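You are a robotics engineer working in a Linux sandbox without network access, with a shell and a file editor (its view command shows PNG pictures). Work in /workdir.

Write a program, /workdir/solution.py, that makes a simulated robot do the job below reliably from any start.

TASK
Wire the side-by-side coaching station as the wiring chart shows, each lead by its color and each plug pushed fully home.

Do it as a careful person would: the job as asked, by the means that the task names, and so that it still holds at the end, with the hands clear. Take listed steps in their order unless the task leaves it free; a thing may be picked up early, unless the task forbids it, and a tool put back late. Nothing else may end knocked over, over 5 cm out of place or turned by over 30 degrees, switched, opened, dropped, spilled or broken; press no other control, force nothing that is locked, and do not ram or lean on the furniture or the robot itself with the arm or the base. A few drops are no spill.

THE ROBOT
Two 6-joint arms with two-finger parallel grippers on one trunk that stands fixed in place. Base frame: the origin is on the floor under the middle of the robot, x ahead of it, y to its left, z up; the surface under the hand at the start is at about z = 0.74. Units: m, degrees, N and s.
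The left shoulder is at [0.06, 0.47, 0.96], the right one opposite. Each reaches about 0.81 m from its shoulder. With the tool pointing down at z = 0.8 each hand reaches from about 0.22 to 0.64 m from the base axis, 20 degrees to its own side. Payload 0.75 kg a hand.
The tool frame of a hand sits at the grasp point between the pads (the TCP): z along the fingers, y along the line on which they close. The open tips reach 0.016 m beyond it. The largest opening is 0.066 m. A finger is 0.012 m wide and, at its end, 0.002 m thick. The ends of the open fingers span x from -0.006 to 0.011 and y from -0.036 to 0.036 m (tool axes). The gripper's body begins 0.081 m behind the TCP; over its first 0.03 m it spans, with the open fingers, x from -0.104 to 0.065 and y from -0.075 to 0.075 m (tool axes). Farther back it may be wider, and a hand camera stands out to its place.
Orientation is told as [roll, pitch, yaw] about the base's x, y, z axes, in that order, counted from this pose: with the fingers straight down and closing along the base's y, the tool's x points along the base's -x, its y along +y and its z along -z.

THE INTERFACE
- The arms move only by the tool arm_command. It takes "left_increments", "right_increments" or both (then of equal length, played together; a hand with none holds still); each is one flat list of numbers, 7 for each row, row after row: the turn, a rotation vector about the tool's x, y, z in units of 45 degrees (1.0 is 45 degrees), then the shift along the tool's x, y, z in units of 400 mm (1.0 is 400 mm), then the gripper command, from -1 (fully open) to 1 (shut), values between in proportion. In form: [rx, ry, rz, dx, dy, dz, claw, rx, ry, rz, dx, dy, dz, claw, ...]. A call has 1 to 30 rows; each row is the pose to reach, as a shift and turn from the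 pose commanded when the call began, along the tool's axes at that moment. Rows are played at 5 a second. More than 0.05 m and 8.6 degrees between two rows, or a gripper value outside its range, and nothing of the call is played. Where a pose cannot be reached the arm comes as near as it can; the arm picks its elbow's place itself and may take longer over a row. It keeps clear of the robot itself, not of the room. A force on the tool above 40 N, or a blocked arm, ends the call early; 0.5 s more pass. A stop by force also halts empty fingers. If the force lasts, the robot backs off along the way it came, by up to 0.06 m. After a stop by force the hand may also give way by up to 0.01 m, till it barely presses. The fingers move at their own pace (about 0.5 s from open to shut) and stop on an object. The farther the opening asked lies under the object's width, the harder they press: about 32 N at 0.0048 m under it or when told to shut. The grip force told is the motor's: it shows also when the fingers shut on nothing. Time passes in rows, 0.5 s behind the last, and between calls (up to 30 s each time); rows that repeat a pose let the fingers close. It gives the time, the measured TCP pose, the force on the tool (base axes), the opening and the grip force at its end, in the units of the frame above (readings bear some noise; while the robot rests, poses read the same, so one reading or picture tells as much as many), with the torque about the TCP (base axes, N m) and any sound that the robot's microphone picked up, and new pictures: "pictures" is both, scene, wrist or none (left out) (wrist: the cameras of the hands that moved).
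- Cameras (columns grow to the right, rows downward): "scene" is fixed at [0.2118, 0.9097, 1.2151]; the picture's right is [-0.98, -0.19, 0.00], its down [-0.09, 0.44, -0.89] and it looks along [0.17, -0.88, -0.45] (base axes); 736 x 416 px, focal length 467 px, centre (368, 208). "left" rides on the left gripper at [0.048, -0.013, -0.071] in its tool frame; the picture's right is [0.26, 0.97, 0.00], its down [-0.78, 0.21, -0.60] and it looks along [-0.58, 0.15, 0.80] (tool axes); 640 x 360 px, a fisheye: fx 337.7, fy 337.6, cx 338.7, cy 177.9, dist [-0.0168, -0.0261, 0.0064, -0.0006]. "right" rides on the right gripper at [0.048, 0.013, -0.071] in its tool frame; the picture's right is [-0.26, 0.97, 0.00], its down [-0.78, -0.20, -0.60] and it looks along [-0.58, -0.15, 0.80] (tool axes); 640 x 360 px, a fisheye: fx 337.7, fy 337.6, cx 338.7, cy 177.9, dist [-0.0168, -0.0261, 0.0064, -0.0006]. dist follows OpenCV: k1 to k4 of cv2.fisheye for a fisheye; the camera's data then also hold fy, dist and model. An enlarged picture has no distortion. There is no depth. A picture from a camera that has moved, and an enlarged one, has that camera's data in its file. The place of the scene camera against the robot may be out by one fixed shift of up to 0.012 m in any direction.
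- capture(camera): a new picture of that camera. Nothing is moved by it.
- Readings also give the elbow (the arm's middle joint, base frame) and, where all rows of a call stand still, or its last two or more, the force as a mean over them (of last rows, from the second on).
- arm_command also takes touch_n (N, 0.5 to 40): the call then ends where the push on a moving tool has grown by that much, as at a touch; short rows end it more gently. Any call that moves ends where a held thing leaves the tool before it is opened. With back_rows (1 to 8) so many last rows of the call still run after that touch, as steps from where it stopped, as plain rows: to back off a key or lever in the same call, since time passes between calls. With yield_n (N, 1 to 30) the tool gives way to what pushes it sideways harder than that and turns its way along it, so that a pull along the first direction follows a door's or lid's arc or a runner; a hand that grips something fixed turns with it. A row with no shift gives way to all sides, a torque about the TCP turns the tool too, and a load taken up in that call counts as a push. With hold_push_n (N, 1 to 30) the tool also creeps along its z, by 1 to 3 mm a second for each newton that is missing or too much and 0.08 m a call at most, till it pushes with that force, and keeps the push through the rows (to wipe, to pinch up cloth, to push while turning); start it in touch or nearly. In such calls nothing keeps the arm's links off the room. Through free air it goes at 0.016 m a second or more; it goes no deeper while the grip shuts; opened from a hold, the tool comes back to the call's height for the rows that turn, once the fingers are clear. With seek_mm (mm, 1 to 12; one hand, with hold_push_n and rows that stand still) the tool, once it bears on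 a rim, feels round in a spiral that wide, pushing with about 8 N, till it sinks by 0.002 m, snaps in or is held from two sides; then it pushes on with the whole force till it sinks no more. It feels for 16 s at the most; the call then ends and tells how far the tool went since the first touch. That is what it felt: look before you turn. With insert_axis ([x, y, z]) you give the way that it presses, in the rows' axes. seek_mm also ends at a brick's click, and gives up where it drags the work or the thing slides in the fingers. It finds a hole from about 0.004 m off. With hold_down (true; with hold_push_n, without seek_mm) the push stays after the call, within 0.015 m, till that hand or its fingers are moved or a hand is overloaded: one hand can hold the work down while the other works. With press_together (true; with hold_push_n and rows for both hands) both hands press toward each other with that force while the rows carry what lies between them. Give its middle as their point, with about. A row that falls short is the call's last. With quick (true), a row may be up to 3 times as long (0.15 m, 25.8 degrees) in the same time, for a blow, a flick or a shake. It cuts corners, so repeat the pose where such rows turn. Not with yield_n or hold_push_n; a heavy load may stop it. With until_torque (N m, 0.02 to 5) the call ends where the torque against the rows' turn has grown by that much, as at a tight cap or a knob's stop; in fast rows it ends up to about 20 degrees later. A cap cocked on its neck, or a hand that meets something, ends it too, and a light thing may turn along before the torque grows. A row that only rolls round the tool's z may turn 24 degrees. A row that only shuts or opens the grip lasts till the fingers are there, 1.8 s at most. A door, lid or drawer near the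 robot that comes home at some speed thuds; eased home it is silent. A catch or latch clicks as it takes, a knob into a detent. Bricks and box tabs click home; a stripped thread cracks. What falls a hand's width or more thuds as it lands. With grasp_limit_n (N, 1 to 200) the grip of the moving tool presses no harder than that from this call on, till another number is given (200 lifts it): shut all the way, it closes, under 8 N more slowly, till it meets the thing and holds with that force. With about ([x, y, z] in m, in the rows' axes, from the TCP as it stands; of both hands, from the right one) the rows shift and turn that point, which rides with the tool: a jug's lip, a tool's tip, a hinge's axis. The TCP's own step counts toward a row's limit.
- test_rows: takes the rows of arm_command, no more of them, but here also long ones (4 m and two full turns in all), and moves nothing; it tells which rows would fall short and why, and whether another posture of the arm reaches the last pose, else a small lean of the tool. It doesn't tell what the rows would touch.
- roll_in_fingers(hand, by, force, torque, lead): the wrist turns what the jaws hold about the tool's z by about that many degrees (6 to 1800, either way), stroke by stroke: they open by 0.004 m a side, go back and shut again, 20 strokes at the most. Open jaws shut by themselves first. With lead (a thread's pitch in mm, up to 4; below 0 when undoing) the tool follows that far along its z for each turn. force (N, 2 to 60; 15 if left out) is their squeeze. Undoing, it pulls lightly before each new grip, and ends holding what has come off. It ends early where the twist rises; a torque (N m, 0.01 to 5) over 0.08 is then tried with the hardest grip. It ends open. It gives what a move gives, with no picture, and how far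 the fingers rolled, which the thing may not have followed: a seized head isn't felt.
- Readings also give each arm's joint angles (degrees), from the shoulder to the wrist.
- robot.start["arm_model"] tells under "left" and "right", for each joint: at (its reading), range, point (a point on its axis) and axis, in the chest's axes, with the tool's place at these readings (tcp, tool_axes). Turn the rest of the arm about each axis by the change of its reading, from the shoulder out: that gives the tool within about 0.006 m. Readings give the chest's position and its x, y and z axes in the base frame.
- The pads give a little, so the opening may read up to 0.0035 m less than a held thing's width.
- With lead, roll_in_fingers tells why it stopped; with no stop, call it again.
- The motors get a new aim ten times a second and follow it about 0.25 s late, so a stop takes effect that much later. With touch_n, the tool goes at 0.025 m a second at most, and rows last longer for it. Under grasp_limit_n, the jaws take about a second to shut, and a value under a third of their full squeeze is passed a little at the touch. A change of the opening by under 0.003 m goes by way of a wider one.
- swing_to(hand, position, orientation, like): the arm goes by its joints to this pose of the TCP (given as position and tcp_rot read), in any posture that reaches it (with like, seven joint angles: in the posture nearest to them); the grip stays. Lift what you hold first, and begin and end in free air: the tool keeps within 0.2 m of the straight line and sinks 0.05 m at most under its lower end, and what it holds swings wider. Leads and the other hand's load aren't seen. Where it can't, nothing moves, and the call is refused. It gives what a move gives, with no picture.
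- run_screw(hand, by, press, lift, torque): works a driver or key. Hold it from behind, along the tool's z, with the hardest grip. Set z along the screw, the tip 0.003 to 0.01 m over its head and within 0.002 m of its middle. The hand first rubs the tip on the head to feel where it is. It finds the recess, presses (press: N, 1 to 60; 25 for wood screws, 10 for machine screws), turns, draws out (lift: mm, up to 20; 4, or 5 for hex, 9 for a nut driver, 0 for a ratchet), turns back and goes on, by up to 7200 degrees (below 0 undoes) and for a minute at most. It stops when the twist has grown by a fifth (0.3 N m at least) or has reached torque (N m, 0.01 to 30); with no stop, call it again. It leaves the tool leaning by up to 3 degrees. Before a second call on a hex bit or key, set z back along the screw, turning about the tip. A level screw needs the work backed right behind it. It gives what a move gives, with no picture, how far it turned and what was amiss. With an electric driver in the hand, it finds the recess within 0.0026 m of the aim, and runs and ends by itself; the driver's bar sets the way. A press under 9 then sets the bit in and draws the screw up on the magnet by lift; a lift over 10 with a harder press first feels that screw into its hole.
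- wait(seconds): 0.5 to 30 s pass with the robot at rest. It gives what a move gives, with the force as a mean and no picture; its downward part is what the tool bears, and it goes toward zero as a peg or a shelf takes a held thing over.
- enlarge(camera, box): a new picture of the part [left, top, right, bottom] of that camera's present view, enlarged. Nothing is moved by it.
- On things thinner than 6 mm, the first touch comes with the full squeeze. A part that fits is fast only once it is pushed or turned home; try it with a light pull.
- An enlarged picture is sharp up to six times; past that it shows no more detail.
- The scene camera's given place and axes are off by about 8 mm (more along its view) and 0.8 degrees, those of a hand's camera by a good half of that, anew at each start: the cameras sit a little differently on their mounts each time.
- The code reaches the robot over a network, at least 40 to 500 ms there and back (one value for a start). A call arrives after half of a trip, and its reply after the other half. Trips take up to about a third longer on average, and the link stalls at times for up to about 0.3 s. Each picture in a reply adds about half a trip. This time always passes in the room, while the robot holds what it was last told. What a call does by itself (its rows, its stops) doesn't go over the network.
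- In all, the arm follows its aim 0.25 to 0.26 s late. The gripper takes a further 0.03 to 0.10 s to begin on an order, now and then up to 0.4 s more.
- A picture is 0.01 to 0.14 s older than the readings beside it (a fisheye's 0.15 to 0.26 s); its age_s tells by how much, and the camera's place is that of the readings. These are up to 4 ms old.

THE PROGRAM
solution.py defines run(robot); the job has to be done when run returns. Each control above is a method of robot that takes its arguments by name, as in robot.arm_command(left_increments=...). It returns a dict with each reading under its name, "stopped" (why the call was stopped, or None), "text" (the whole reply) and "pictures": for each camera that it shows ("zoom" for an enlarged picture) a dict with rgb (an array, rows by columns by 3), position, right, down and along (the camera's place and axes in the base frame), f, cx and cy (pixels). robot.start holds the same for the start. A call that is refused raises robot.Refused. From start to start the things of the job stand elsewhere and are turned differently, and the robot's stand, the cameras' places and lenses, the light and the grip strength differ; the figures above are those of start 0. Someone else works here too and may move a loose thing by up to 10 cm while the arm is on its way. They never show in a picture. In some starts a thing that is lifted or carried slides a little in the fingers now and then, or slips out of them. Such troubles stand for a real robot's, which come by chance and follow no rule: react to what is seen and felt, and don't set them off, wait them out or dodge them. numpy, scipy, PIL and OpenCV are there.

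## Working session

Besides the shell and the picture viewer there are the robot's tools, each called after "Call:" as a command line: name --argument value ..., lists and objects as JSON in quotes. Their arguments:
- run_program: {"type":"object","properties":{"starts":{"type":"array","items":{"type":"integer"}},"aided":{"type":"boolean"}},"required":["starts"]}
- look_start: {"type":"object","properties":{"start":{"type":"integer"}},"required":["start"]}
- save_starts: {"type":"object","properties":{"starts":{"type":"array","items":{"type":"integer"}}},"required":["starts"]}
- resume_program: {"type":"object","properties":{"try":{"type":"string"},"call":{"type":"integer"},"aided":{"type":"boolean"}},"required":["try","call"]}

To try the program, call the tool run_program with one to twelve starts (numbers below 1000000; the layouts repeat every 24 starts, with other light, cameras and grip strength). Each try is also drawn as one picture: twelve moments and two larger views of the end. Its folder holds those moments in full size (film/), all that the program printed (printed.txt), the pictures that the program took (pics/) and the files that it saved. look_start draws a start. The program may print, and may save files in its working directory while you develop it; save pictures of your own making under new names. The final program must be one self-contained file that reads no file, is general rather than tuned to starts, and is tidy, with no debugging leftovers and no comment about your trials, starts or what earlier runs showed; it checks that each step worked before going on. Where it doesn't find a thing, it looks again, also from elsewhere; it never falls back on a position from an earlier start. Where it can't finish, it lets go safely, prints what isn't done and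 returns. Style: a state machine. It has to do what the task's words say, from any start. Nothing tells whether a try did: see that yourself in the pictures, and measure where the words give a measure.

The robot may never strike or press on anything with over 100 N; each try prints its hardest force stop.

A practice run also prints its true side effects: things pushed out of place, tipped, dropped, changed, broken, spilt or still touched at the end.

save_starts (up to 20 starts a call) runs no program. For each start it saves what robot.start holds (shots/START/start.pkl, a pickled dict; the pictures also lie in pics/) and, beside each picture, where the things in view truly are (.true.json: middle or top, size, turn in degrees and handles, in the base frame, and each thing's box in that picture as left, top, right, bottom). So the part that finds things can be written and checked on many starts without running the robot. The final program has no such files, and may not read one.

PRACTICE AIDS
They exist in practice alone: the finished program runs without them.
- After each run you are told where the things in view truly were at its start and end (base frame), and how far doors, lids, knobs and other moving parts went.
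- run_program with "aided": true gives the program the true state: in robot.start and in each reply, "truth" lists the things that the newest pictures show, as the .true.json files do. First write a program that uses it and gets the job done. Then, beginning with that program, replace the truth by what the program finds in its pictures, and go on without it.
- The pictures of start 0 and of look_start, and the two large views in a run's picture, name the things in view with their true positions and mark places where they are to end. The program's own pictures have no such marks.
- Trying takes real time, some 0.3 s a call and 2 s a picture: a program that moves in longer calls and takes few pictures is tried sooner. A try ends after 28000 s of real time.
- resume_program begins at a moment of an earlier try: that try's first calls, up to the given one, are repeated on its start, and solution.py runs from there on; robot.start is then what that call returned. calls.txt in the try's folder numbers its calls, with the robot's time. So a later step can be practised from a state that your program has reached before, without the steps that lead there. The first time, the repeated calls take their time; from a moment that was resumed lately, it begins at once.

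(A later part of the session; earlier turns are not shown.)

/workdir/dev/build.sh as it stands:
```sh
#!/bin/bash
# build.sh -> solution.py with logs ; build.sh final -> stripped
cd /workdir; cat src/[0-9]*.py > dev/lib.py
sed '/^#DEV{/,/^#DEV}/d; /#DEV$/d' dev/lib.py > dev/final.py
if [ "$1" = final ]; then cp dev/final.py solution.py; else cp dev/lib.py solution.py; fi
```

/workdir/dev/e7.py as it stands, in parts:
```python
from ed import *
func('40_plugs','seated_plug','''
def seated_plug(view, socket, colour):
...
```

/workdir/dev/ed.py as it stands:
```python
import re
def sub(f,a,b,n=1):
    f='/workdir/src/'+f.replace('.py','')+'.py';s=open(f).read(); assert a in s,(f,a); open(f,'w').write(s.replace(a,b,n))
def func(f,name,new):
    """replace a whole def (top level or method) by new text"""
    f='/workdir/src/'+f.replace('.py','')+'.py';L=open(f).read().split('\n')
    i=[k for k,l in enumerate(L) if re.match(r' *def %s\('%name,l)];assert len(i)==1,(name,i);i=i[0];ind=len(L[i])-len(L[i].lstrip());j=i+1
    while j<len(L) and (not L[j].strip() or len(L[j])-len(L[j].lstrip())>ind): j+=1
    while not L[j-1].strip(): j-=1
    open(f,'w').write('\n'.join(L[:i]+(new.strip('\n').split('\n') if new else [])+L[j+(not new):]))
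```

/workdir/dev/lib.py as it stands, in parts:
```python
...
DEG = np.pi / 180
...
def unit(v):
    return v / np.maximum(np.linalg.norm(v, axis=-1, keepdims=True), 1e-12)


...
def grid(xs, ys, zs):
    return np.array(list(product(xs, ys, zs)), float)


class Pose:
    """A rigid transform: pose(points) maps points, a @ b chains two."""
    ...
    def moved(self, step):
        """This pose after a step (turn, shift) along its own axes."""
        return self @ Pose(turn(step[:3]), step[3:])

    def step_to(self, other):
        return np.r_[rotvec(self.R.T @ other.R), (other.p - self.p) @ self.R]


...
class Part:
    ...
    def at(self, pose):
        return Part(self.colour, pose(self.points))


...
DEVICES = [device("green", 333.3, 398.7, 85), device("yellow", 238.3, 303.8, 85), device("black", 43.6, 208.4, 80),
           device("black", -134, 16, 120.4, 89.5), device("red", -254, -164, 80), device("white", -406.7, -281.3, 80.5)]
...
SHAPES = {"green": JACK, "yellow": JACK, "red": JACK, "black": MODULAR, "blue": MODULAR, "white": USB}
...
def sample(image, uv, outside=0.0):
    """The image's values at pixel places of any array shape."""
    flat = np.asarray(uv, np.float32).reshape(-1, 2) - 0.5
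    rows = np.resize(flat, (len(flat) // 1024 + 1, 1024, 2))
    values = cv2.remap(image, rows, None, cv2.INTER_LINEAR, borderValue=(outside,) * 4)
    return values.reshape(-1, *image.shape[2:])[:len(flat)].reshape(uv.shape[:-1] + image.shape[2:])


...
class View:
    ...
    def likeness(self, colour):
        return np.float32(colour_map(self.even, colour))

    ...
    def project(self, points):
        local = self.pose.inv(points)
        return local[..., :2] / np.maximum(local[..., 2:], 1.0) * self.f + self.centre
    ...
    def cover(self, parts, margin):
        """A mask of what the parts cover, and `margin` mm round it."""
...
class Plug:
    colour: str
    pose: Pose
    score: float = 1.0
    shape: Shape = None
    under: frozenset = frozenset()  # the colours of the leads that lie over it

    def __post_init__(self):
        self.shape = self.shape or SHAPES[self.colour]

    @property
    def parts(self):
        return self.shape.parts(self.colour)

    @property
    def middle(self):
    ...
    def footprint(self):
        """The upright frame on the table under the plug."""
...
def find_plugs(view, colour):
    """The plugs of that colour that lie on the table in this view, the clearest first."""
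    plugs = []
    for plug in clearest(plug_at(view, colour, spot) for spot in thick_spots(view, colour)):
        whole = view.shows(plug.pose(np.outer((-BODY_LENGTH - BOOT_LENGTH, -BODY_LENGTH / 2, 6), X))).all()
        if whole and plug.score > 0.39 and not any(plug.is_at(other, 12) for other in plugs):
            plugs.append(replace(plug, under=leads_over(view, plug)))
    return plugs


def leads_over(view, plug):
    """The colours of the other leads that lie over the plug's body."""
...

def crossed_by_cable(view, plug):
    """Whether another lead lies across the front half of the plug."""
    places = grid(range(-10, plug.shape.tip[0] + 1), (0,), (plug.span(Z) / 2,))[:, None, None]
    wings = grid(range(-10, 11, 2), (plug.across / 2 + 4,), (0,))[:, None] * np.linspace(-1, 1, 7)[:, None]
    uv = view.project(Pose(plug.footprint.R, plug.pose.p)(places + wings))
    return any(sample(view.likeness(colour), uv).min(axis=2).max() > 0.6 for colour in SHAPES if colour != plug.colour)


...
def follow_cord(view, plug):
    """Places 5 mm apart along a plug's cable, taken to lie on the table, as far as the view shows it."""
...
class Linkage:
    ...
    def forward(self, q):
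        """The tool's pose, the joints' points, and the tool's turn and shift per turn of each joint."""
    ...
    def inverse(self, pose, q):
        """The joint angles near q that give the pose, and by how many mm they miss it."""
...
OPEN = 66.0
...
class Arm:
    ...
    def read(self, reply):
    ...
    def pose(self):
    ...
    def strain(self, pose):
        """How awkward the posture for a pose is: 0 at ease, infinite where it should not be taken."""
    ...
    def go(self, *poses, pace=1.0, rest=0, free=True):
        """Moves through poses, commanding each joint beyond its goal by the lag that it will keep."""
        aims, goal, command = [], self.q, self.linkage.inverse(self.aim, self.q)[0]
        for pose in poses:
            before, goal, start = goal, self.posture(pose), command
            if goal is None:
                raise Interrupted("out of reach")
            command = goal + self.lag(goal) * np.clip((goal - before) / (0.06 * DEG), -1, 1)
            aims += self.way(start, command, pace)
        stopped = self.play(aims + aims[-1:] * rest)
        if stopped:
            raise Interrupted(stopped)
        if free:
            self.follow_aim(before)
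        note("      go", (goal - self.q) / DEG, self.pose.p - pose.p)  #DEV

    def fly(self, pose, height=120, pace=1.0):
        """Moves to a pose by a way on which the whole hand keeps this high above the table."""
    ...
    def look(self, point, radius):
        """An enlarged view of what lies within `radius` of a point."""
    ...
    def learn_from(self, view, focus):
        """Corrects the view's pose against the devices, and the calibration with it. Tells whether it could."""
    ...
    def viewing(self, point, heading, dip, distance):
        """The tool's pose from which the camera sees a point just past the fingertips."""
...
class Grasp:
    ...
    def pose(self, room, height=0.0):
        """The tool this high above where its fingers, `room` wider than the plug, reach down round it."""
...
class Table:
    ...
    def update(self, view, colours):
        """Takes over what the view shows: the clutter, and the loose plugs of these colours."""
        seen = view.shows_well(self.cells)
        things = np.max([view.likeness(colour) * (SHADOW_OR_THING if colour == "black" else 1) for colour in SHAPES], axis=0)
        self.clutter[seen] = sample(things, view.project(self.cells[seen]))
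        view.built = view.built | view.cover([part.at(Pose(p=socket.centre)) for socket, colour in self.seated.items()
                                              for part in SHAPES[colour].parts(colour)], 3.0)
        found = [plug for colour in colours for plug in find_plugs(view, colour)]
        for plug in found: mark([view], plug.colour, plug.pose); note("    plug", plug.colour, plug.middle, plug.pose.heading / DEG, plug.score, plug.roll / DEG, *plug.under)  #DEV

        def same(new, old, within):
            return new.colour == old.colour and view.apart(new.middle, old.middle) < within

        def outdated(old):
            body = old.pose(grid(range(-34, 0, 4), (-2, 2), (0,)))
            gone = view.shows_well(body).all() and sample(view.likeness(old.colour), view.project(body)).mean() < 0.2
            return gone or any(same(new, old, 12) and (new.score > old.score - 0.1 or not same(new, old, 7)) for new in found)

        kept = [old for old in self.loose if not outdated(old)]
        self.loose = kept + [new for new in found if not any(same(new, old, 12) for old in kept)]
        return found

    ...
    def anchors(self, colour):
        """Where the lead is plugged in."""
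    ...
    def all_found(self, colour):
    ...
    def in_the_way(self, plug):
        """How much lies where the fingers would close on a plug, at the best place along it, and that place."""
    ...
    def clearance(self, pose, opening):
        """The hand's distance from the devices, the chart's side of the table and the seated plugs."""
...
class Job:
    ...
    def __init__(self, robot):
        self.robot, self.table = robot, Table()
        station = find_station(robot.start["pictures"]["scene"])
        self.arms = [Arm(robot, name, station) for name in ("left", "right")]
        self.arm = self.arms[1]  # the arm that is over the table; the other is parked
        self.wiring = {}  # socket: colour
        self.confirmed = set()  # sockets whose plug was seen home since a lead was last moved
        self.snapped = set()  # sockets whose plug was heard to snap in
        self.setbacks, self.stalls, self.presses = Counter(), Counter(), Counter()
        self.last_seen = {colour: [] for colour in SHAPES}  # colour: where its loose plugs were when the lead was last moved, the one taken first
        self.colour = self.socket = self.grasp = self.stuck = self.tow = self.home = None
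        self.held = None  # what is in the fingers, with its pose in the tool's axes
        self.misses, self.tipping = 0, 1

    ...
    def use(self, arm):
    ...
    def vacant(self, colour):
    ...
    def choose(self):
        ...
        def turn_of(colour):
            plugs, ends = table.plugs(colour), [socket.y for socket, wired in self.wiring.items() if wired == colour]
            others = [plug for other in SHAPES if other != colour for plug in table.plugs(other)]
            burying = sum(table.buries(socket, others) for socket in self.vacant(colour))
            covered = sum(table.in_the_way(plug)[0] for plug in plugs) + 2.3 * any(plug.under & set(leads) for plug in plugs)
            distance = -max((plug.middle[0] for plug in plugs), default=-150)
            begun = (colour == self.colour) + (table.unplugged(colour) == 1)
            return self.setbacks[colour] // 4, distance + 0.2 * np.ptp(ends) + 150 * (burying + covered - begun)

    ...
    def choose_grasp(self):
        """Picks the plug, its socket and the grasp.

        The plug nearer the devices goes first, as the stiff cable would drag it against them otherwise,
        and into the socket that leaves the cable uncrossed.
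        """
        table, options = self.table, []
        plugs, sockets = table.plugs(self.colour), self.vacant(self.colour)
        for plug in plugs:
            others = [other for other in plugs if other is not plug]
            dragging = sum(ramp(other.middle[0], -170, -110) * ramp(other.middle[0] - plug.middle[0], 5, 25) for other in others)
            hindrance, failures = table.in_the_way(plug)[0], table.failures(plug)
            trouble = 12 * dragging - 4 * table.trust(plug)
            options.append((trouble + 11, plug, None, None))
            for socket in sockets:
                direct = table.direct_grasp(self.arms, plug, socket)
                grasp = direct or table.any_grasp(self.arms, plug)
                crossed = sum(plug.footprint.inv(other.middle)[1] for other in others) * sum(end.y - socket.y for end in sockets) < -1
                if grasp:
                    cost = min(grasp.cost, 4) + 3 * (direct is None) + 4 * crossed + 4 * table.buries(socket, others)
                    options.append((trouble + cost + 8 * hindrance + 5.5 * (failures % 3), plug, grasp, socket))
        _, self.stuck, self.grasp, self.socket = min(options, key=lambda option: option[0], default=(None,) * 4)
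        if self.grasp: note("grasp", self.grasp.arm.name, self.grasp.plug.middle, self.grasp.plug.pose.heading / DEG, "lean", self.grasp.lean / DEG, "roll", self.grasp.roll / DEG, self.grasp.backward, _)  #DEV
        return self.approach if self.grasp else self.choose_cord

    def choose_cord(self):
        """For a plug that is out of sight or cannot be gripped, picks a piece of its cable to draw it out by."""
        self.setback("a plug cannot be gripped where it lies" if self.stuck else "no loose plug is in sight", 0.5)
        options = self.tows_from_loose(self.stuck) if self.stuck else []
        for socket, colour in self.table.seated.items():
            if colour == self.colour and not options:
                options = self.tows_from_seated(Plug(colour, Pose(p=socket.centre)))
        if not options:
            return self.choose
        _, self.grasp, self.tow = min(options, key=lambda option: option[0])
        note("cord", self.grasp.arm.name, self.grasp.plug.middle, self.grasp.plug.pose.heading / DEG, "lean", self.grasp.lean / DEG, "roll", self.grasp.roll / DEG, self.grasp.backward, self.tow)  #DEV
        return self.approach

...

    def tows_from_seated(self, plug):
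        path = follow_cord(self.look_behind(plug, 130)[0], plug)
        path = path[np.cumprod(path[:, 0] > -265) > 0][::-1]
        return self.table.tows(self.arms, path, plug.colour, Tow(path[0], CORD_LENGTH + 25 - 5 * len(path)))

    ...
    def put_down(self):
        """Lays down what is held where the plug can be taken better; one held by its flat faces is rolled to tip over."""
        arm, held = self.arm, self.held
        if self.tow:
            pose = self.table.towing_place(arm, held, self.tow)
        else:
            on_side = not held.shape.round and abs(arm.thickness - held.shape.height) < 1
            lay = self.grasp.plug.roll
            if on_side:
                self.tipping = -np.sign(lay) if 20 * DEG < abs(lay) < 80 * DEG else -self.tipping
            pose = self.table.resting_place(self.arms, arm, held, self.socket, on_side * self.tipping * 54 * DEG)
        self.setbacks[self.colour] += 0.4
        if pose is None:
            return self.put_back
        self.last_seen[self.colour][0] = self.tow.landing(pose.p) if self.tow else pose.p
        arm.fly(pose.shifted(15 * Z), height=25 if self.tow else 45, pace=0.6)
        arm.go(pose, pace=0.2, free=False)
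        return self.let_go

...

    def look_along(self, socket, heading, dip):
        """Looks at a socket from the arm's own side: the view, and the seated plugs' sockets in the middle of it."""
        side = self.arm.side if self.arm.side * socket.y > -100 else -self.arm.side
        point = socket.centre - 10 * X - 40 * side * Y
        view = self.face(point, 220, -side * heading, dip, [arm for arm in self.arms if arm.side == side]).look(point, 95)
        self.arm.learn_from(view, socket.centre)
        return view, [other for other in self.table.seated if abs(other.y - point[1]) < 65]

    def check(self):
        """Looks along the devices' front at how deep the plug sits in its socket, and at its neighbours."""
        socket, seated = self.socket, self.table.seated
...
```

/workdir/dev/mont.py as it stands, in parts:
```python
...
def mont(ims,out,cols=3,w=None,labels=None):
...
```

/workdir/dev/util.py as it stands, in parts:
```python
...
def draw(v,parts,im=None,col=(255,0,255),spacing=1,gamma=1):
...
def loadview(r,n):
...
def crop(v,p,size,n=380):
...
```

View /workdir/v/b.png

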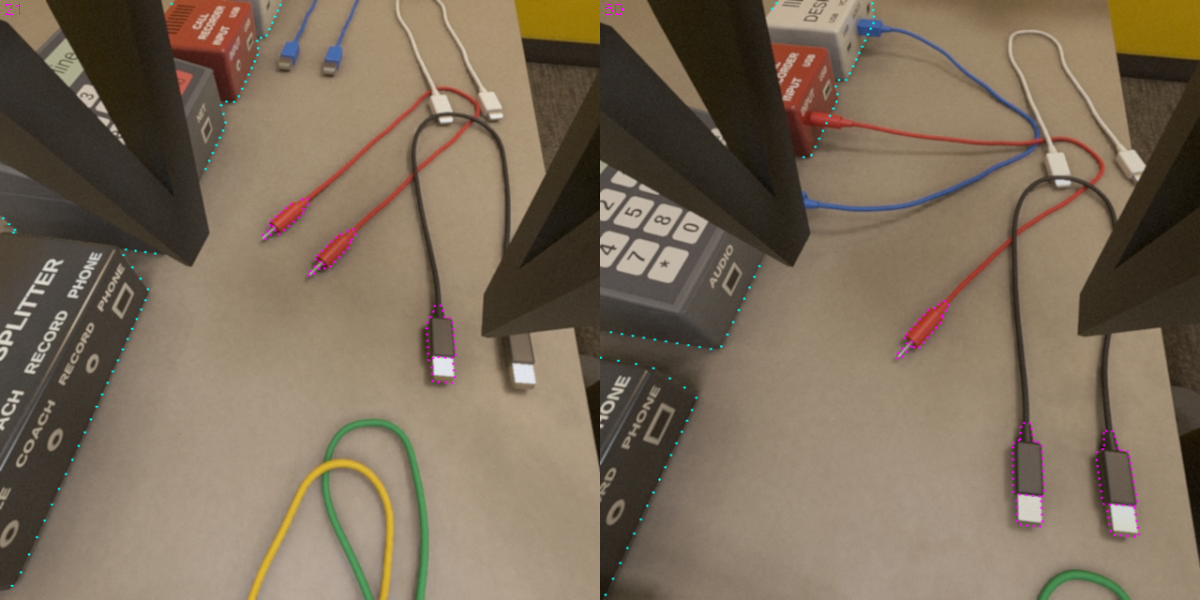

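View /workdir/v/a.png

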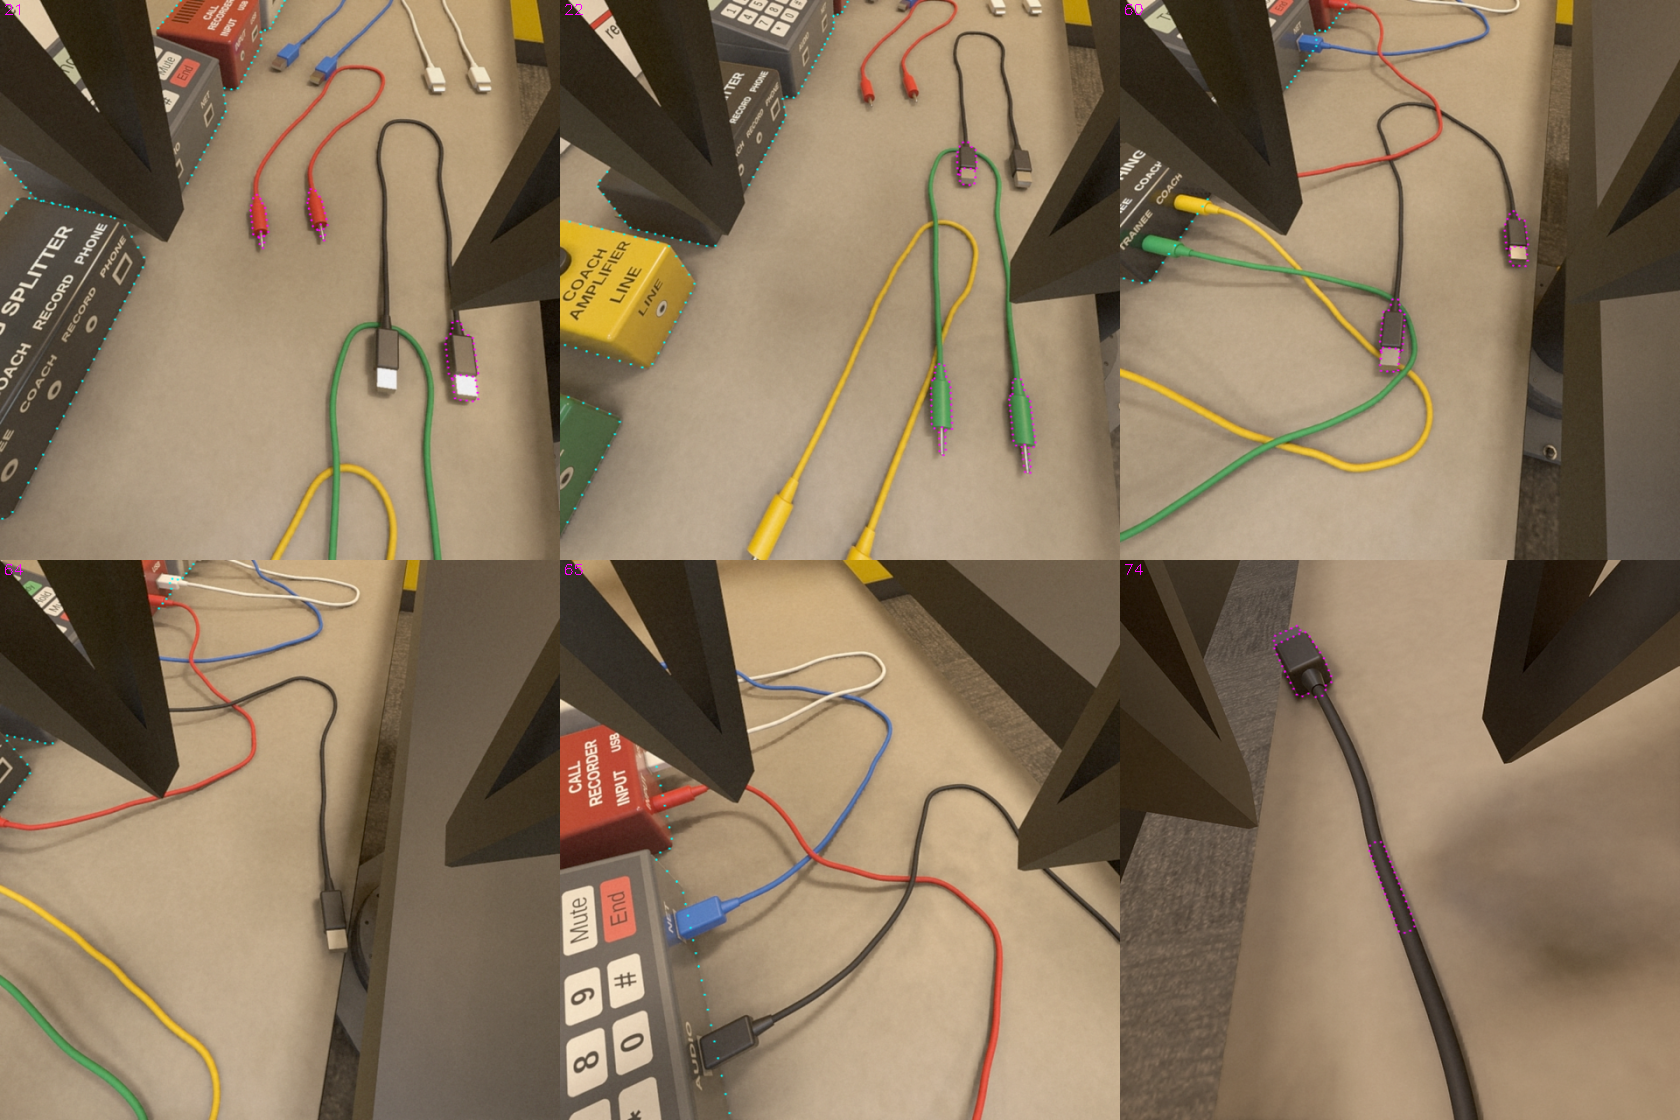

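```bash
cd /workdir/dev; cat util.py | head -60; cat show.py; ls -d ../runs/01[2-6]* ../runs/022* | sed 's/.*runs.//' | tr '\n' ' '
```

```text
import sys;sys.path.insert(0,'/workdir/dev')
from lib import *
import lib,pickle,glob,json,time
from mont import mont
np.set_printoptions(precision=2,suppress=True,linewidth=200)
def loadpic(f):
    j=json.load(open(f[:-4]+'.json'));j['rgb']=cv2.imread(f)[:,:,::-1].copy();return j
def campose(j): return Pose(Rotation.from_matrix(np.array([j['right'],j['down'],j['along']]).T).as_matrix(),np.array(j['position'])*1000)
MOUNT={'left':Pose(Rotation.from_matrix(np.array([[.256,.967,0],[-.775,.206,-.597],[-.577,.153,.802]]).T).as_matrix(),(48,-13,-71)),
 'right':Pose(Rotation.from_matrix(np.array([[-.256,.967,0],[-.775,-.206,-.597],[-.577,-.153,.802]]).T).as_matrix(),(48,13,-71))}
def draw(v,parts,im=None,col=(255,0,255),spacing=1,gamma=1):
    if im is None: im=(255*(v.rgb[:,:,::-1]/255)**gamma).astype('u1').copy()
    for c,p,n in v.outline(parts,spacing):
        for u in v.project(p): cv2.circle(im,tuple(np.int32((u-.5)*16)),10,col,-1,cv2.LINE_AA,4)
    return im
ST={0:(-.72,474.81,-14.83),17:(-1.01,579.58,30.16),21:(.03,430.31,36.85),8:(.09,483.96,-112.55),9:(-.2,529.04,38.52),6:(.37,582.14,41.86)}
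def station(s): return Pose(turn(ST[s][0]*DEG*Z),(*ST[s][1:],740.2))
def true_plugs(s):
    o={}
    for c in ('scene','left','right'):
        for t in json.load(open(f'/workdir/shots/{s%24}/pics/000_{c}.true.json'))['things']:
            if 'plug' in t['name']: o[tuple(t['centre'])]=t
    return list(o.values())
def rundir(r): return sorted(glob.glob(f'/workdir/runs/*{r}'))[-1]
def loadview(r,n):
    d=pickle.load(open(f'{rundir(r)}/view{n:03d}.pkl','rb'));d['rgb']=cv2.imdecode(d['png'],1);v=View(d,Pose(*d['pose']));v.hidden=cv2.imdecode(d['hidden'],0)
    v.tool=Pose(*d['tool']);v.gap=d['gap'];v.name=d['name'];v.q=d['q'];v.marks=d['marks'];v.number=n;return v
def loadtrace(r):
    o=[]
    with open(rundir(r)+'/trace.pkl','rb') as f:
        while f.peek(1): o.append(pickle.load(f))
    return o
def crop(v,p,size,n=380):
    u=v.project(p);k=n/(size*v.pixels_per_mm(p));A=np.array([[k,0,n/2-k*u[0]+k/2-.5],[0,k,n/2-k*u[1]+k/2-.5]])
    return View(dict(rgb=cv2.warpAffine(v.rgb,A,(n,n),flags=cv2.INTER_CUBIC),f=v.f*k,cx=n/2+k*(v.centre[0]-u[0]),cy=n/2+k*(v.centre[1]-u[1])),v.pose)
from util import *
cols,w=int(sys.argv[1]),int(sys.argv[2]);ims=[];L=[]
for a in sys.argv[3:]:
  if '_' in a: r=a;continue
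  for n in range(int(a.split('-')[0]),int(a.split('-')[-1])+1):
    v=loadview(r,n);k=v.pixels_per_mm(v.pose((0,0,250)));im=draw(v,DEVICES,spacing=14/k,gamma=.75,col=(255,255,0))
    for i,(c,R,p) in enumerate(v.marks): draw(v,[q.at(Pose(R,p)) for q in (SHAPES[c].parts(c) if c in SHAPES else [Part('black',lathe((-12,2),(12,2)))])],im,(255,0,255),7/v.pixels_per_mm(p))
    ims.append(im[::-1,::-1].copy());L.append(n)
mont(ims,'/workdir/v/a.png',cols,w,L)
012_start0 012_start15 012_start21 012_start22 012_start3 012_start4 013_start21 014_start25 014_start26 014_start28 014_start29 014_start30 014_start31 014_start33 014_start35 014_start37 014_start38 014_start41 014_start44 015_start24 015_start27 015_start32 015_start34 015_start36 015_start39 015_start40 015_start42 015_start43 015_start45 015_start46 015_start47 016_start49 016_start50 016_start52 016_start53 016_start56 016_start59 016_start61 016_start64 016_start65 016_start66 016_start67 016_start68 022_start72 022_start74 022_start75 022_start77 022_start78 022_start79 022_start81 022_start82 022_start84 022_start86 022_start87 022_start91 
```

```bash
cd /workdir/dev; python - <<'E'
from ed import *
sub('40_plugs','''    under: frozenset = frozenset()  # the colours of the leads that lie over it
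''','''    under: frozenset = frozenset()  # the colours of the leads that lie over it
    over: frozenset = frozenset()  # the colours of the leads that pass under its cable
''')
sub('40_plugs','replace(plug, under=leads_over(view, plug))','replace(plug, under=leads_over(view, plug), over=leads_under(view, plug))')
sub('40_plugs','''def crossed_by_cable(''','''def leads_under(view, plug):
    """The colours of the other leads that pass under the plug or its cable, and would hook it if they were drawn away."""
    path = np.vstack([plug.footprint(grid(range(-11, -35, -5), (0,), (2,))), follow_cord(view, plug)[:16]])
    path = ndimage.zoom(path, (5, 1), order=1)
    across = np.cross(unit(np.gradient(path, axis=0)), Z)
    half = np.interp(np.arange(len(path)), (16, 26), (plug.across / 2 + 1, 2))[:, None]

    def passes_under(colour):
        left, right, middle = (sample(view.likeness(colour) * (view.hidden | view.built == 0), view.project(path + offset)) > 0.7
                               for offset in (across * (half + 3), -across * (half + 3), 2 * Z))
        left, right, middle = (ndimage.maximum_filter1d(line, 21) for line in (left, right, middle))
        return np.any(left & right & ~middle)

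    return frozenset(colour for colour in SHAPES if colour != plug.colour and passes_under(colour))


def crossed_by_cable(''')
sub('70_plan','plug.roll / DEG, *plug.under)','plug.roll / DEG, *plug.under, *["over:" + c for c in plug.over])')
E
./build.sh; cat > t12.py <<'E'
from util import *
import re,os
runs={}
for d in sorted(glob.glob('/workdir/runs/01[4-6]_*')+glob.glob('/workdir/runs/022_*')): runs.setdefault(int(d.split('start')[1])%24,[]).append(os.path.basename(d))
ims=[];L=[]
for lay in sorted(runs):
  for r in runs[lay][-2:]:
    log=open(f'/workdir/runs/{r}/log.txt').read();sec=log.split('== survey')[1].split('== choose')[0];out=set()
    for n in map(int,re.findall(r' view (\d+)',sec)):
        v=loadview(r,n);v.built=v.cover(DEVICES,2)
        for c,R,p in v.marks:
            pl=Plug(c,Pose(R,p));o=leads_under(v,pl)
            if o:
                new={(c,k) for k in o}-out;out|=new
                if new and (r==runs[lay][-1] or 'black' in o): w=crop(v,pl.pose((-50,0,0)),130,260);im=draw(w,[q.at(pl.pose) for q in pl.parts],spacing=3);ims.append(im);L.append(f'{lay} {c}>{",".join(o)}')
    print(lay,r,sorted(out),flush=True)
mont(ims,'/workdir/v/a.png',7,260,L)
E
time python t12.py
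```

```text
0 015_start24 [('blue', 'white'), ('red', 'black')]
0 022_start72 [('blue', 'white')]
1 014_start25 []
1 016_start49 []
2 016_start50 [('blue', 'black'), ('yellow', 'green')]
2 022_start74 [('blue', 'black'), ('yellow', 'green')]
3 015_start27 [('red', 'black')]
3 022_start75 [('red', 'black')]
4 014_start28 [('blue', 'red')]
4 016_start52 [('blue', 'red')]
5 016_start53 [('black', 'green'), ('green', 'yellow')]
5 022_start77 [('black', 'green'), ('green', 'yellow')]
6 014_start30 []
6 022_start78 []
7 014_start31 []
7 022_start79 []Traceback (most recent call last):
  File "/workdir/dev/t12.py", line 10, in <module>
    v=loadview(r,n);v.built=v.cover(DEVICES,2)
  File "/workdir/dev/util.py", line 26, in loadview
    d=pickle.load(open(f'{rundir(r)}/view{n:03d}.pkl','rb'));d['rgb']=cv2.imdecode(d['png'],1);v=View(d,Pose(*d['pose']));v.hidden=cv2.imdecode(d['hidden'],0)
                  ~~~~^^^^^^^^^^^^^^^^^^^^^^^^^^^^^^^^^^^^^
FileNotFoundError: [Errno 2] No such file or directory: '/workdir/runs/015_start32/view019.pkl'

real	0m13.617s
user	0m13.088s
sys	0m0.614s
```

View /workdir/v/a.png

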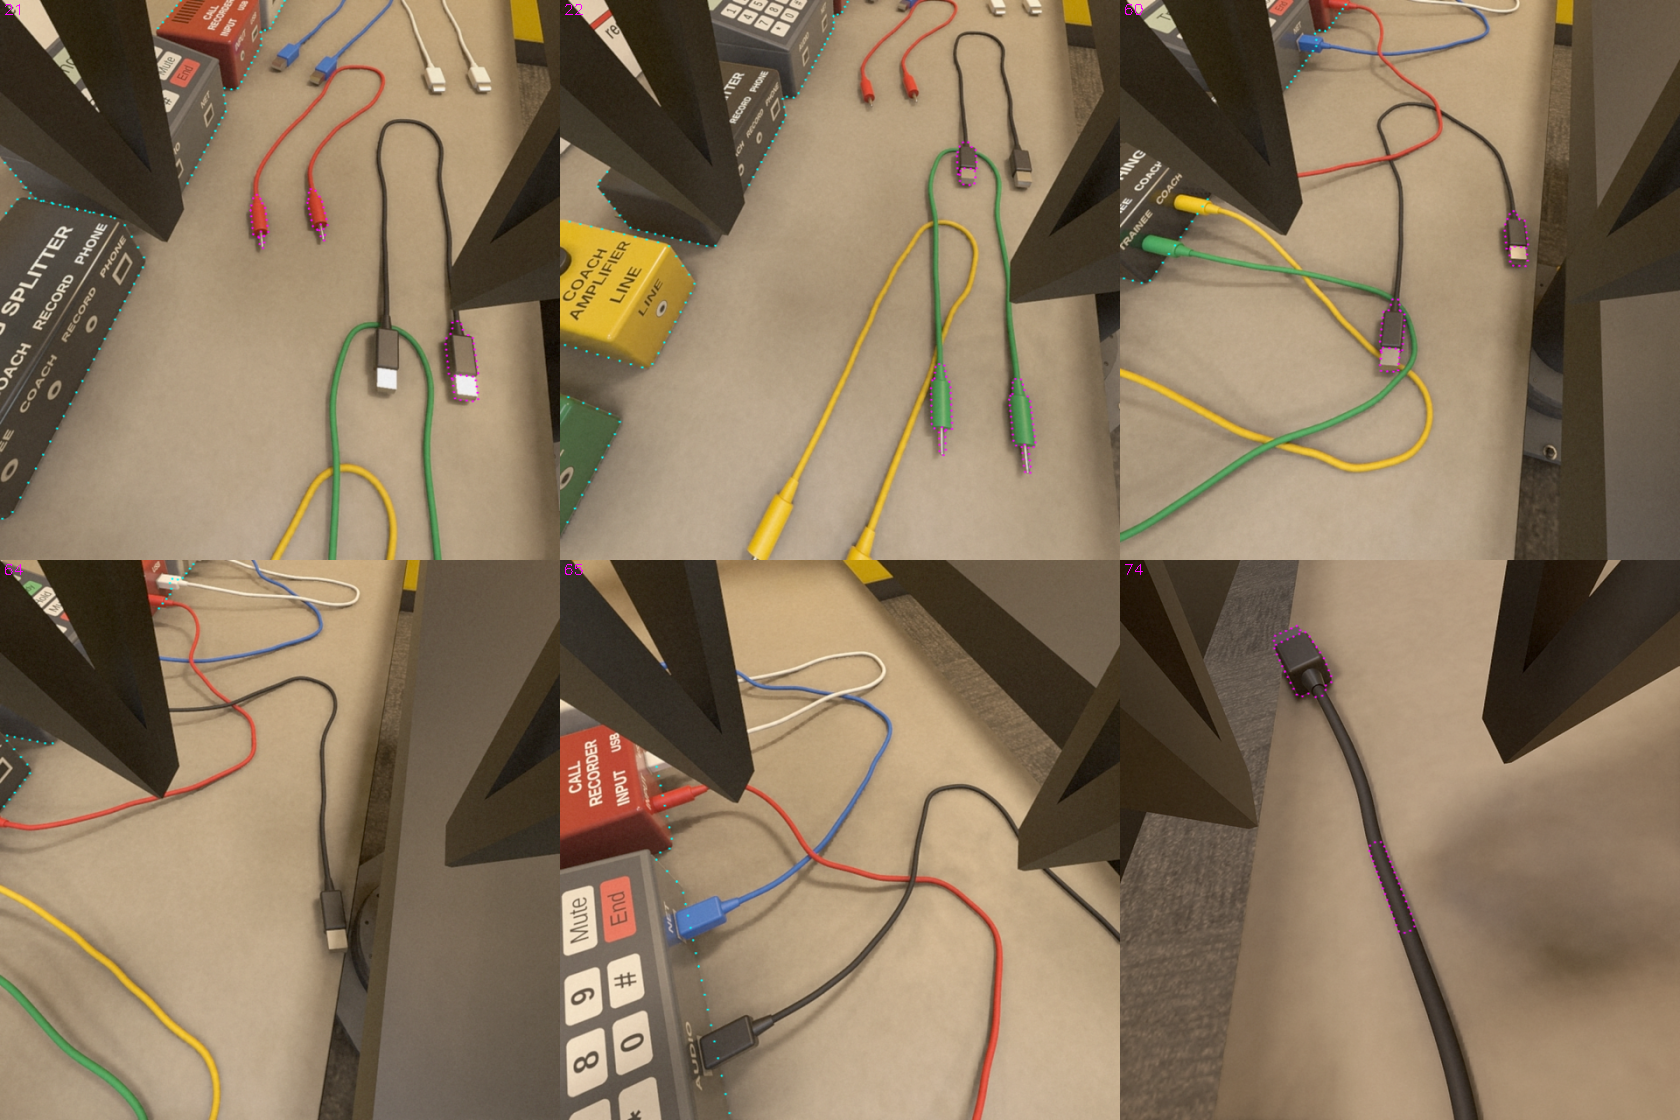

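```bash
cd /workdir/dev; sed -i "s|glob.glob('/workdir/runs/022_\*')): runs|glob.glob('/workdir/runs/022_*')):\n  if os.path.exists(d+'/view030.pkl'): runs|" t12.py; time python t12.py
```

```text
0 015_start24 [('blue', 'white'), ('red', 'black')]
0 022_start72 [('blue', 'white')]
1 014_start25 []
1 016_start49 []
2 016_start50 [('blue', 'black'), ('yellow', 'green')]
2 022_start74 [('blue', 'black'), ('yellow', 'green')]
3 015_start27 [('red', 'black')]
3 022_start75 [('red', 'black')]
4 014_start28 [('blue', 'red')]
4 016_start52 [('blue', 'red')]
5 016_start53 [('black', 'green'), ('green', 'yellow')]
5 022_start77 [('black', 'green'), ('green', 'yellow')]
6 014_start30 []
6 022_start78 []
7 014_start31 []
7 022_start79 []
8 016_start56 [('blue', 'black')]
9 014_start33 [('green', 'yellow')]
9 022_start81 [('green', 'yellow')]
10 015_start34 [('blue', 'black'), ('green', 'black'), ('white', 'red')]
10 022_start82 [('white', 'red')]
11 014_start35 []
11 016_start59 []
12 015_start36 []
12 022_start84 []
13 014_start37 [('black', 'red'), ('blue', 'black')]
13 016_start61 [('black', 'red'), ('blue', 'black')]
14 014_start38 []
14 022_start86 []
15 015_start39 [('blue', 'black')]
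15 022_start87 [('blue', 'black')]
16 016_start64 [('blue', 'black'), ('yellow', 'black'), ('yellow', 'green')]
17 014_start41 [('yellow', 'black')]
17 016_start65 []
18 016_start66 []
19 016_start67 [('blue', 'red')]
19 022_start91 [('blue', 'red')]
20 014_start44 []
20 016_start68 []
21 015_start45 []
22 015_start46 [('black', 'red')]
23 015_start47 [('black', 'red')]
real	0m33.502s
user	0m31.700s
sys	0m1.450s
```

View /workdir/v/a.png

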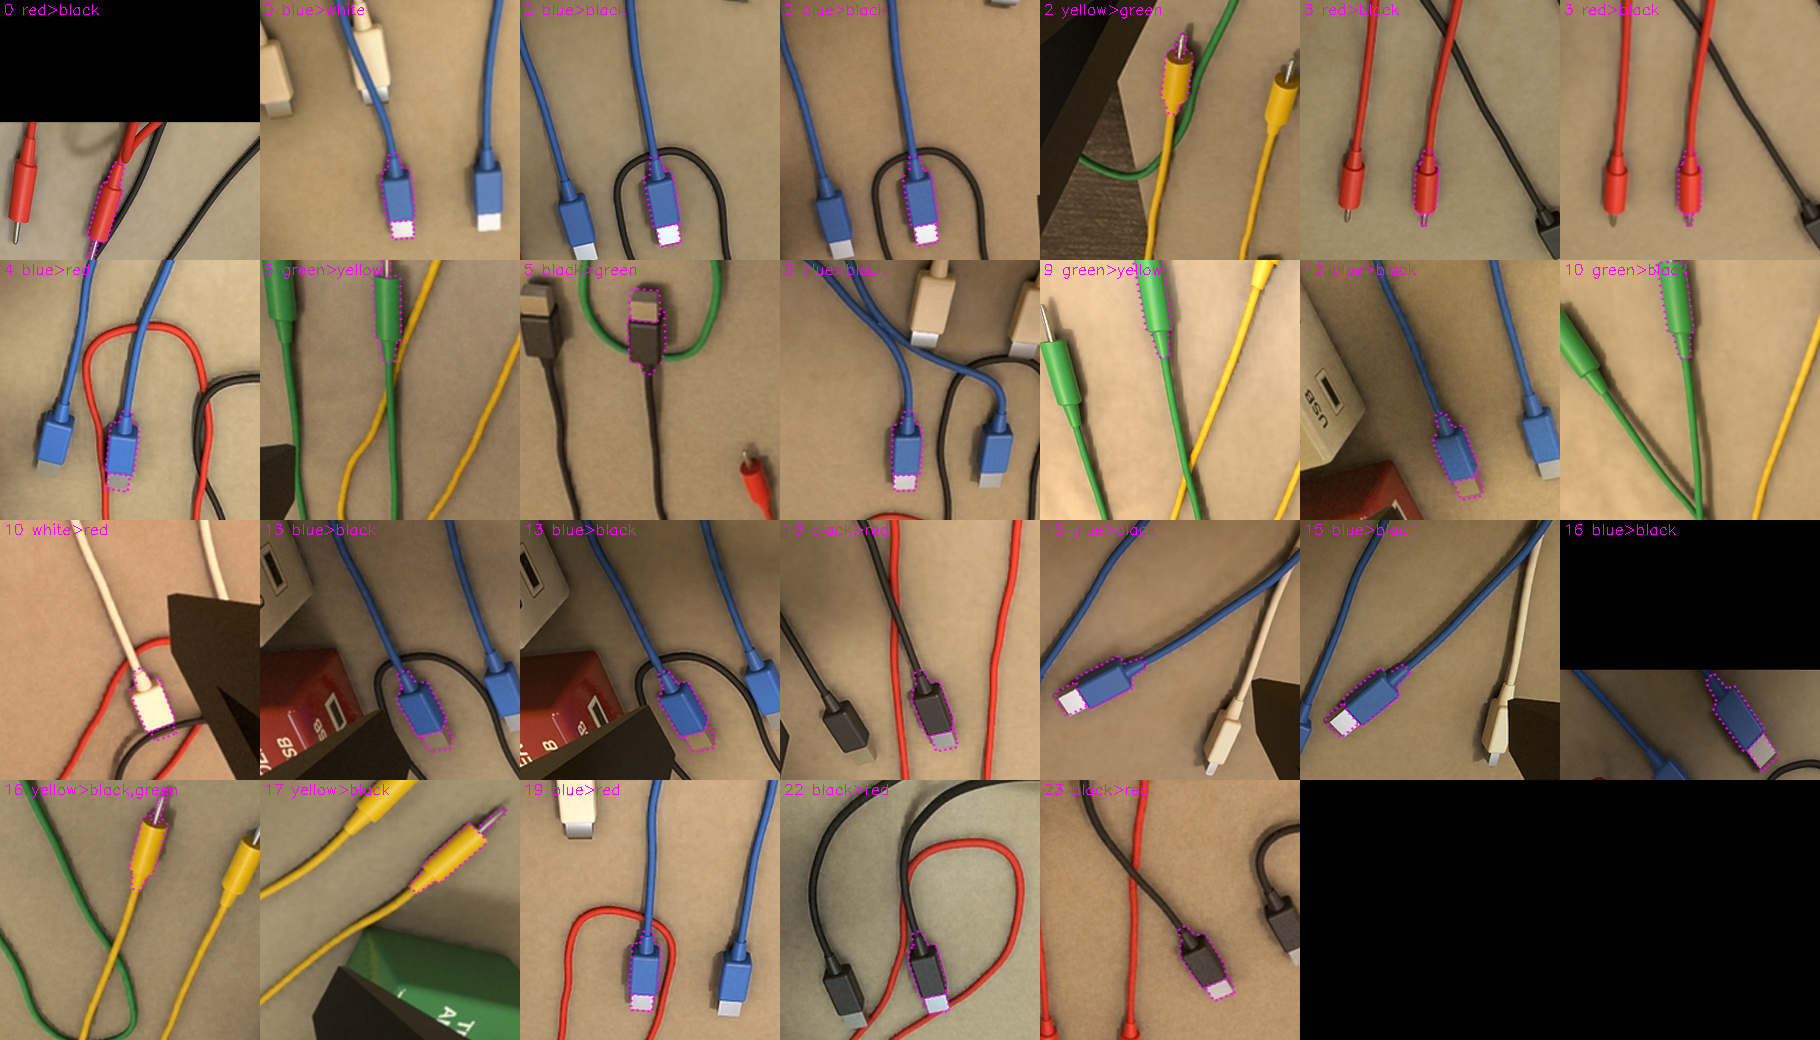

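```bash
cd /workdir/dev; python - <<'E'
from ed import *
sub('40_plugs','''        left, right, middle = (ndimage.maximum_filter1d(line, 21) for line in (left, right, middle))
        return np.any(left & right & ~middle)
''','''        return np.any(left & ndimage.maximum_filter1d(right, 19) & ~ndimage.maximum_filter1d(middle, 21))
''')
sub('40_plugs','that pass under the plug or its cable, and would hook it if they were drawn away','that cross under the plug or its cable, and would hook it if they were drawn away')
sub('70_plan','''        kept = [old for old in self.loose if not outdated(old)]
''','''        for new in found:
            new.over = new.over.union(*[old.over for old in self.loose if same(new, old, 7)])
        kept = [old for old in self.loose if not outdated(old)]
''')
sub('80_job','''            covered = sum(table.in_the_way(plug)[0] for plug in plugs) + 2.3 * any(plug.under & set(leads) for plug in plugs)
''','''            beneath = any(plug.under & set(leads) for plug in plugs) or any(colour in other.over for other in others)
            covered = sum(table.in_the_way(plug)[0] for plug in plugs) + 2.3 * beneath
''')
func('80_job','face','''
    def viewpoint(self, arm, point, distance, heading, dip):
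        """The cost and pose of the easiest way for this hand's camera to see the point from about that direction (degrees)."""
        options = []
        for swing, nod in product((0, -25, 25, -50, 50, -80, 80, 180), (0, -12, 12, -25, -32)):
            pose = arm.viewing(point, (heading + swing) * DEG, (dip + nod) * DEG, distance * (1.5 if nod < -30 else 1))
            change = min(abs(swing), 220 - abs(swing)) / 50 + abs(nod) / 20 + 2 * (nod < -30) + 1.5 * (arm is not self.arm)
            options.append((arm.strain(pose) + change + 20 - self.table.clearance(pose, OPEN), pose))
        return min(options, key=lambda option: option[0])

    def face(self, point, distance, heading, dip, arms=None):
        """Takes a hand to where its camera sees the point from about that direction."""
        options = [(*self.viewpoint(arm, point, distance, heading, dip), arm) for arm in arms or self.arms]
        _, pose, arm = min(options, key=lambda option: option[0])
        self.use(arm).opening = OPEN
        arm.fly(pose)
        return arm
''')
func('80_job','look_along','''
    def look_along(self, socket, heading, dip):
        """Looks at a socket from an arm's own side: the view, and the seated plugs' sockets in the middle of it."""
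        sights = {arm: (socket.centre - 10 * X - 40 * arm.side * Y, 220, -arm.side * heading, dip) for arm in self.arms}
        arm = min(sights, key=lambda arm: self.viewpoint(arm, *sights[arm])[0])
        point = sights[arm][0]
        view = self.face(*sights[arm], [arm]).look(point, 95)
        arm.learn_from(view, socket.centre)
        return view, [other for other in self.table.seated if abs(other.y - point[1]) < 65]
''')
sub('60_arm','''        aims, goal, command = [], self.q, self.linkage.inverse(self.aim, self.q)[0]
''','''        goal, (command, beyond_reach) = self.q, self.linkage.inverse(self.aim, self.q)
        back = self.aim.step_to(self.linkage.forward(command)[0])
        aims = [self.aim.moved(back / 2), self.aim.moved(back)] if beyond_reach > 1 else []
''')
# hauling a lead that hangs before any plug is in
sub('80_job','''        self.snapped = set()  # sockets whose plug was heard to snap in
''','''        self.snapped = set()  # sockets whose plug was heard to snap in
        self.tipped = set()  # colours of the leads whose plug was last laid down to tip over
''')
sub('80_job','''        plugs, sockets = table.plugs(self.colour), self.vacant(self.colour)
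        for plug in plugs:
''','''        plugs, sockets = table.plugs(self.colour), self.vacant(self.colour)
        if self.colour in self.tipped and not table.all_found(self.colour) and plugs and abs(plugs[0].roll) > 45 * DEG:
            self.tipped.discard(self.colour)  # the lead's other end hangs and keeps this one twisted, so it is fetched first
            plugs = []
        for plug in plugs:
''')
sub('80_job','''        for socket, colour in self.table.seated.items():
            if colour == self.colour and not options:
                options = self.tows_from_seated(Plug(colour, Pose(p=socket.centre)))
''','''        ends = [Plug(self.colour, Pose(p=anchor)) for anchor in self.table.anchors(self.colour)]
        ends += [] if self.stuck else self.table.plugs(self.colour)
        if ends and not options:
            options = self.tows_from_other_end(ends[0])
''')
sub('80_job','else "no loose plug is in sight"','else "a plug is out of sight"')
sub('80_job','''    def tows_from_seated(self, plug):
''','''    def tows_from_other_end(self, plug):
''')
sub('80_job','''            if on_side:
''','''            if on_side:
                self.tipped.add(self.colour)
''')
E
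./build.sh; cat t11.py; python t12.py
```

```text
from util import *
import os
class R: pass
ST.update({4:(0,581,88),3:(0,535,80),15:(0,533,-12),22:(0,535,-25)})
lib.note=lambda *a:print('   ',*[np.round(x,1) if isinstance(x,(float,np.ndarray)) else x for x in a]) if a[0] in('order','grasp') else 0
for s in (0,3,4,17,21,22):
    r=R();r.start=pickle.load(open(f'/workdir/shots/{s}/start.pkl','rb'));lib.find_station=lambda p:station(s);J=Job(r);t=J.table
    J.wiring={k:c for k,c in zip(SOCKETS,'green yellow green yellow red black black blue red white white blue'.split())}
    for n in range(13,18):
        v=loadview(f'011_start{s}',n);v.built=v.cover(DEVICES,2.0);t.update(v,SHAPES)
    print('start',s)
    for k in range(6):
        t0=time.time();J.choose();nx=J.choose_grasp();print('  ',J.colour,nx.__name__,J.socket and J.socket.name,round(time.time()-t0,1))
        if J.grasp:
            g=J.grasp;a=J.arm=g.arm;a.q=a.posture(g.hover);a.gap=12;J.held=replace(g.plug,pose=g.pose(7).inv@g.axis)
            if not J.find_home():
                t0=time.time();p=t.resting_place(J.arms,a,J.held,J.socket,0);print('      rest',p and ((p@J.held.pose).p,(p@J.held.pose).heading/DEG),round(time.time()-t0,1))
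            elif abs(J.home.heading)>.01: print('      slant',J.home.heading/DEG)
        for k in J.vacant(J.colour): t.seated[k]=J.colour
0 015_start24 [('blue', 'white')]
0 022_start72 [('blue', 'white')]
1 014_start25 []
1 016_start49 []
2 016_start50 [('blue', 'black')]
2 022_start74 [('blue', 'black')]
3 015_start27 [('red', 'black')]
3 022_start75 [('red', 'black')]
4 014_start28 [('blue', 'red')]
4 016_start52 [('blue', 'red')]
5 016_start53 [('black', 'green')]
5 022_start77 [('black', 'green')]
6 014_start30 []
6 022_start78 []
7 014_start31 []
7 022_start79 []
8 016_start56 [('blue', 'black')]
9 014_start33 []
9 022_start81 []
10 015_start34 [('blue', 'black'), ('green', 'black'), ('white', 'red')]
10 022_start82 [('white', 'red')]
11 014_start35 []
11 016_start59 []
12 015_start36 []
12 022_start84 []
13 014_start37 [('blue', 'black')]
13 016_start61 [('blue', 'black')]
14 014_start38 []
14 022_start86 []
15 015_start39 [('blue', 'black')]
15 022_start87 [('blue', 'black')]
16 016_start64 [('blue', 'black'), ('yellow', 'green')]
17 014_start41 [('yellow', 'black')]
17 016_start65 []
18 016_start66 []
19 016_start67 [('blue', 'red')]
19 022_start91 [('blue', 'red')]
20 014_start44 []
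20 016_start68 []
21 015_start45 []
22 015_start46 []
23 015_start47 [('black', 'red')]
```

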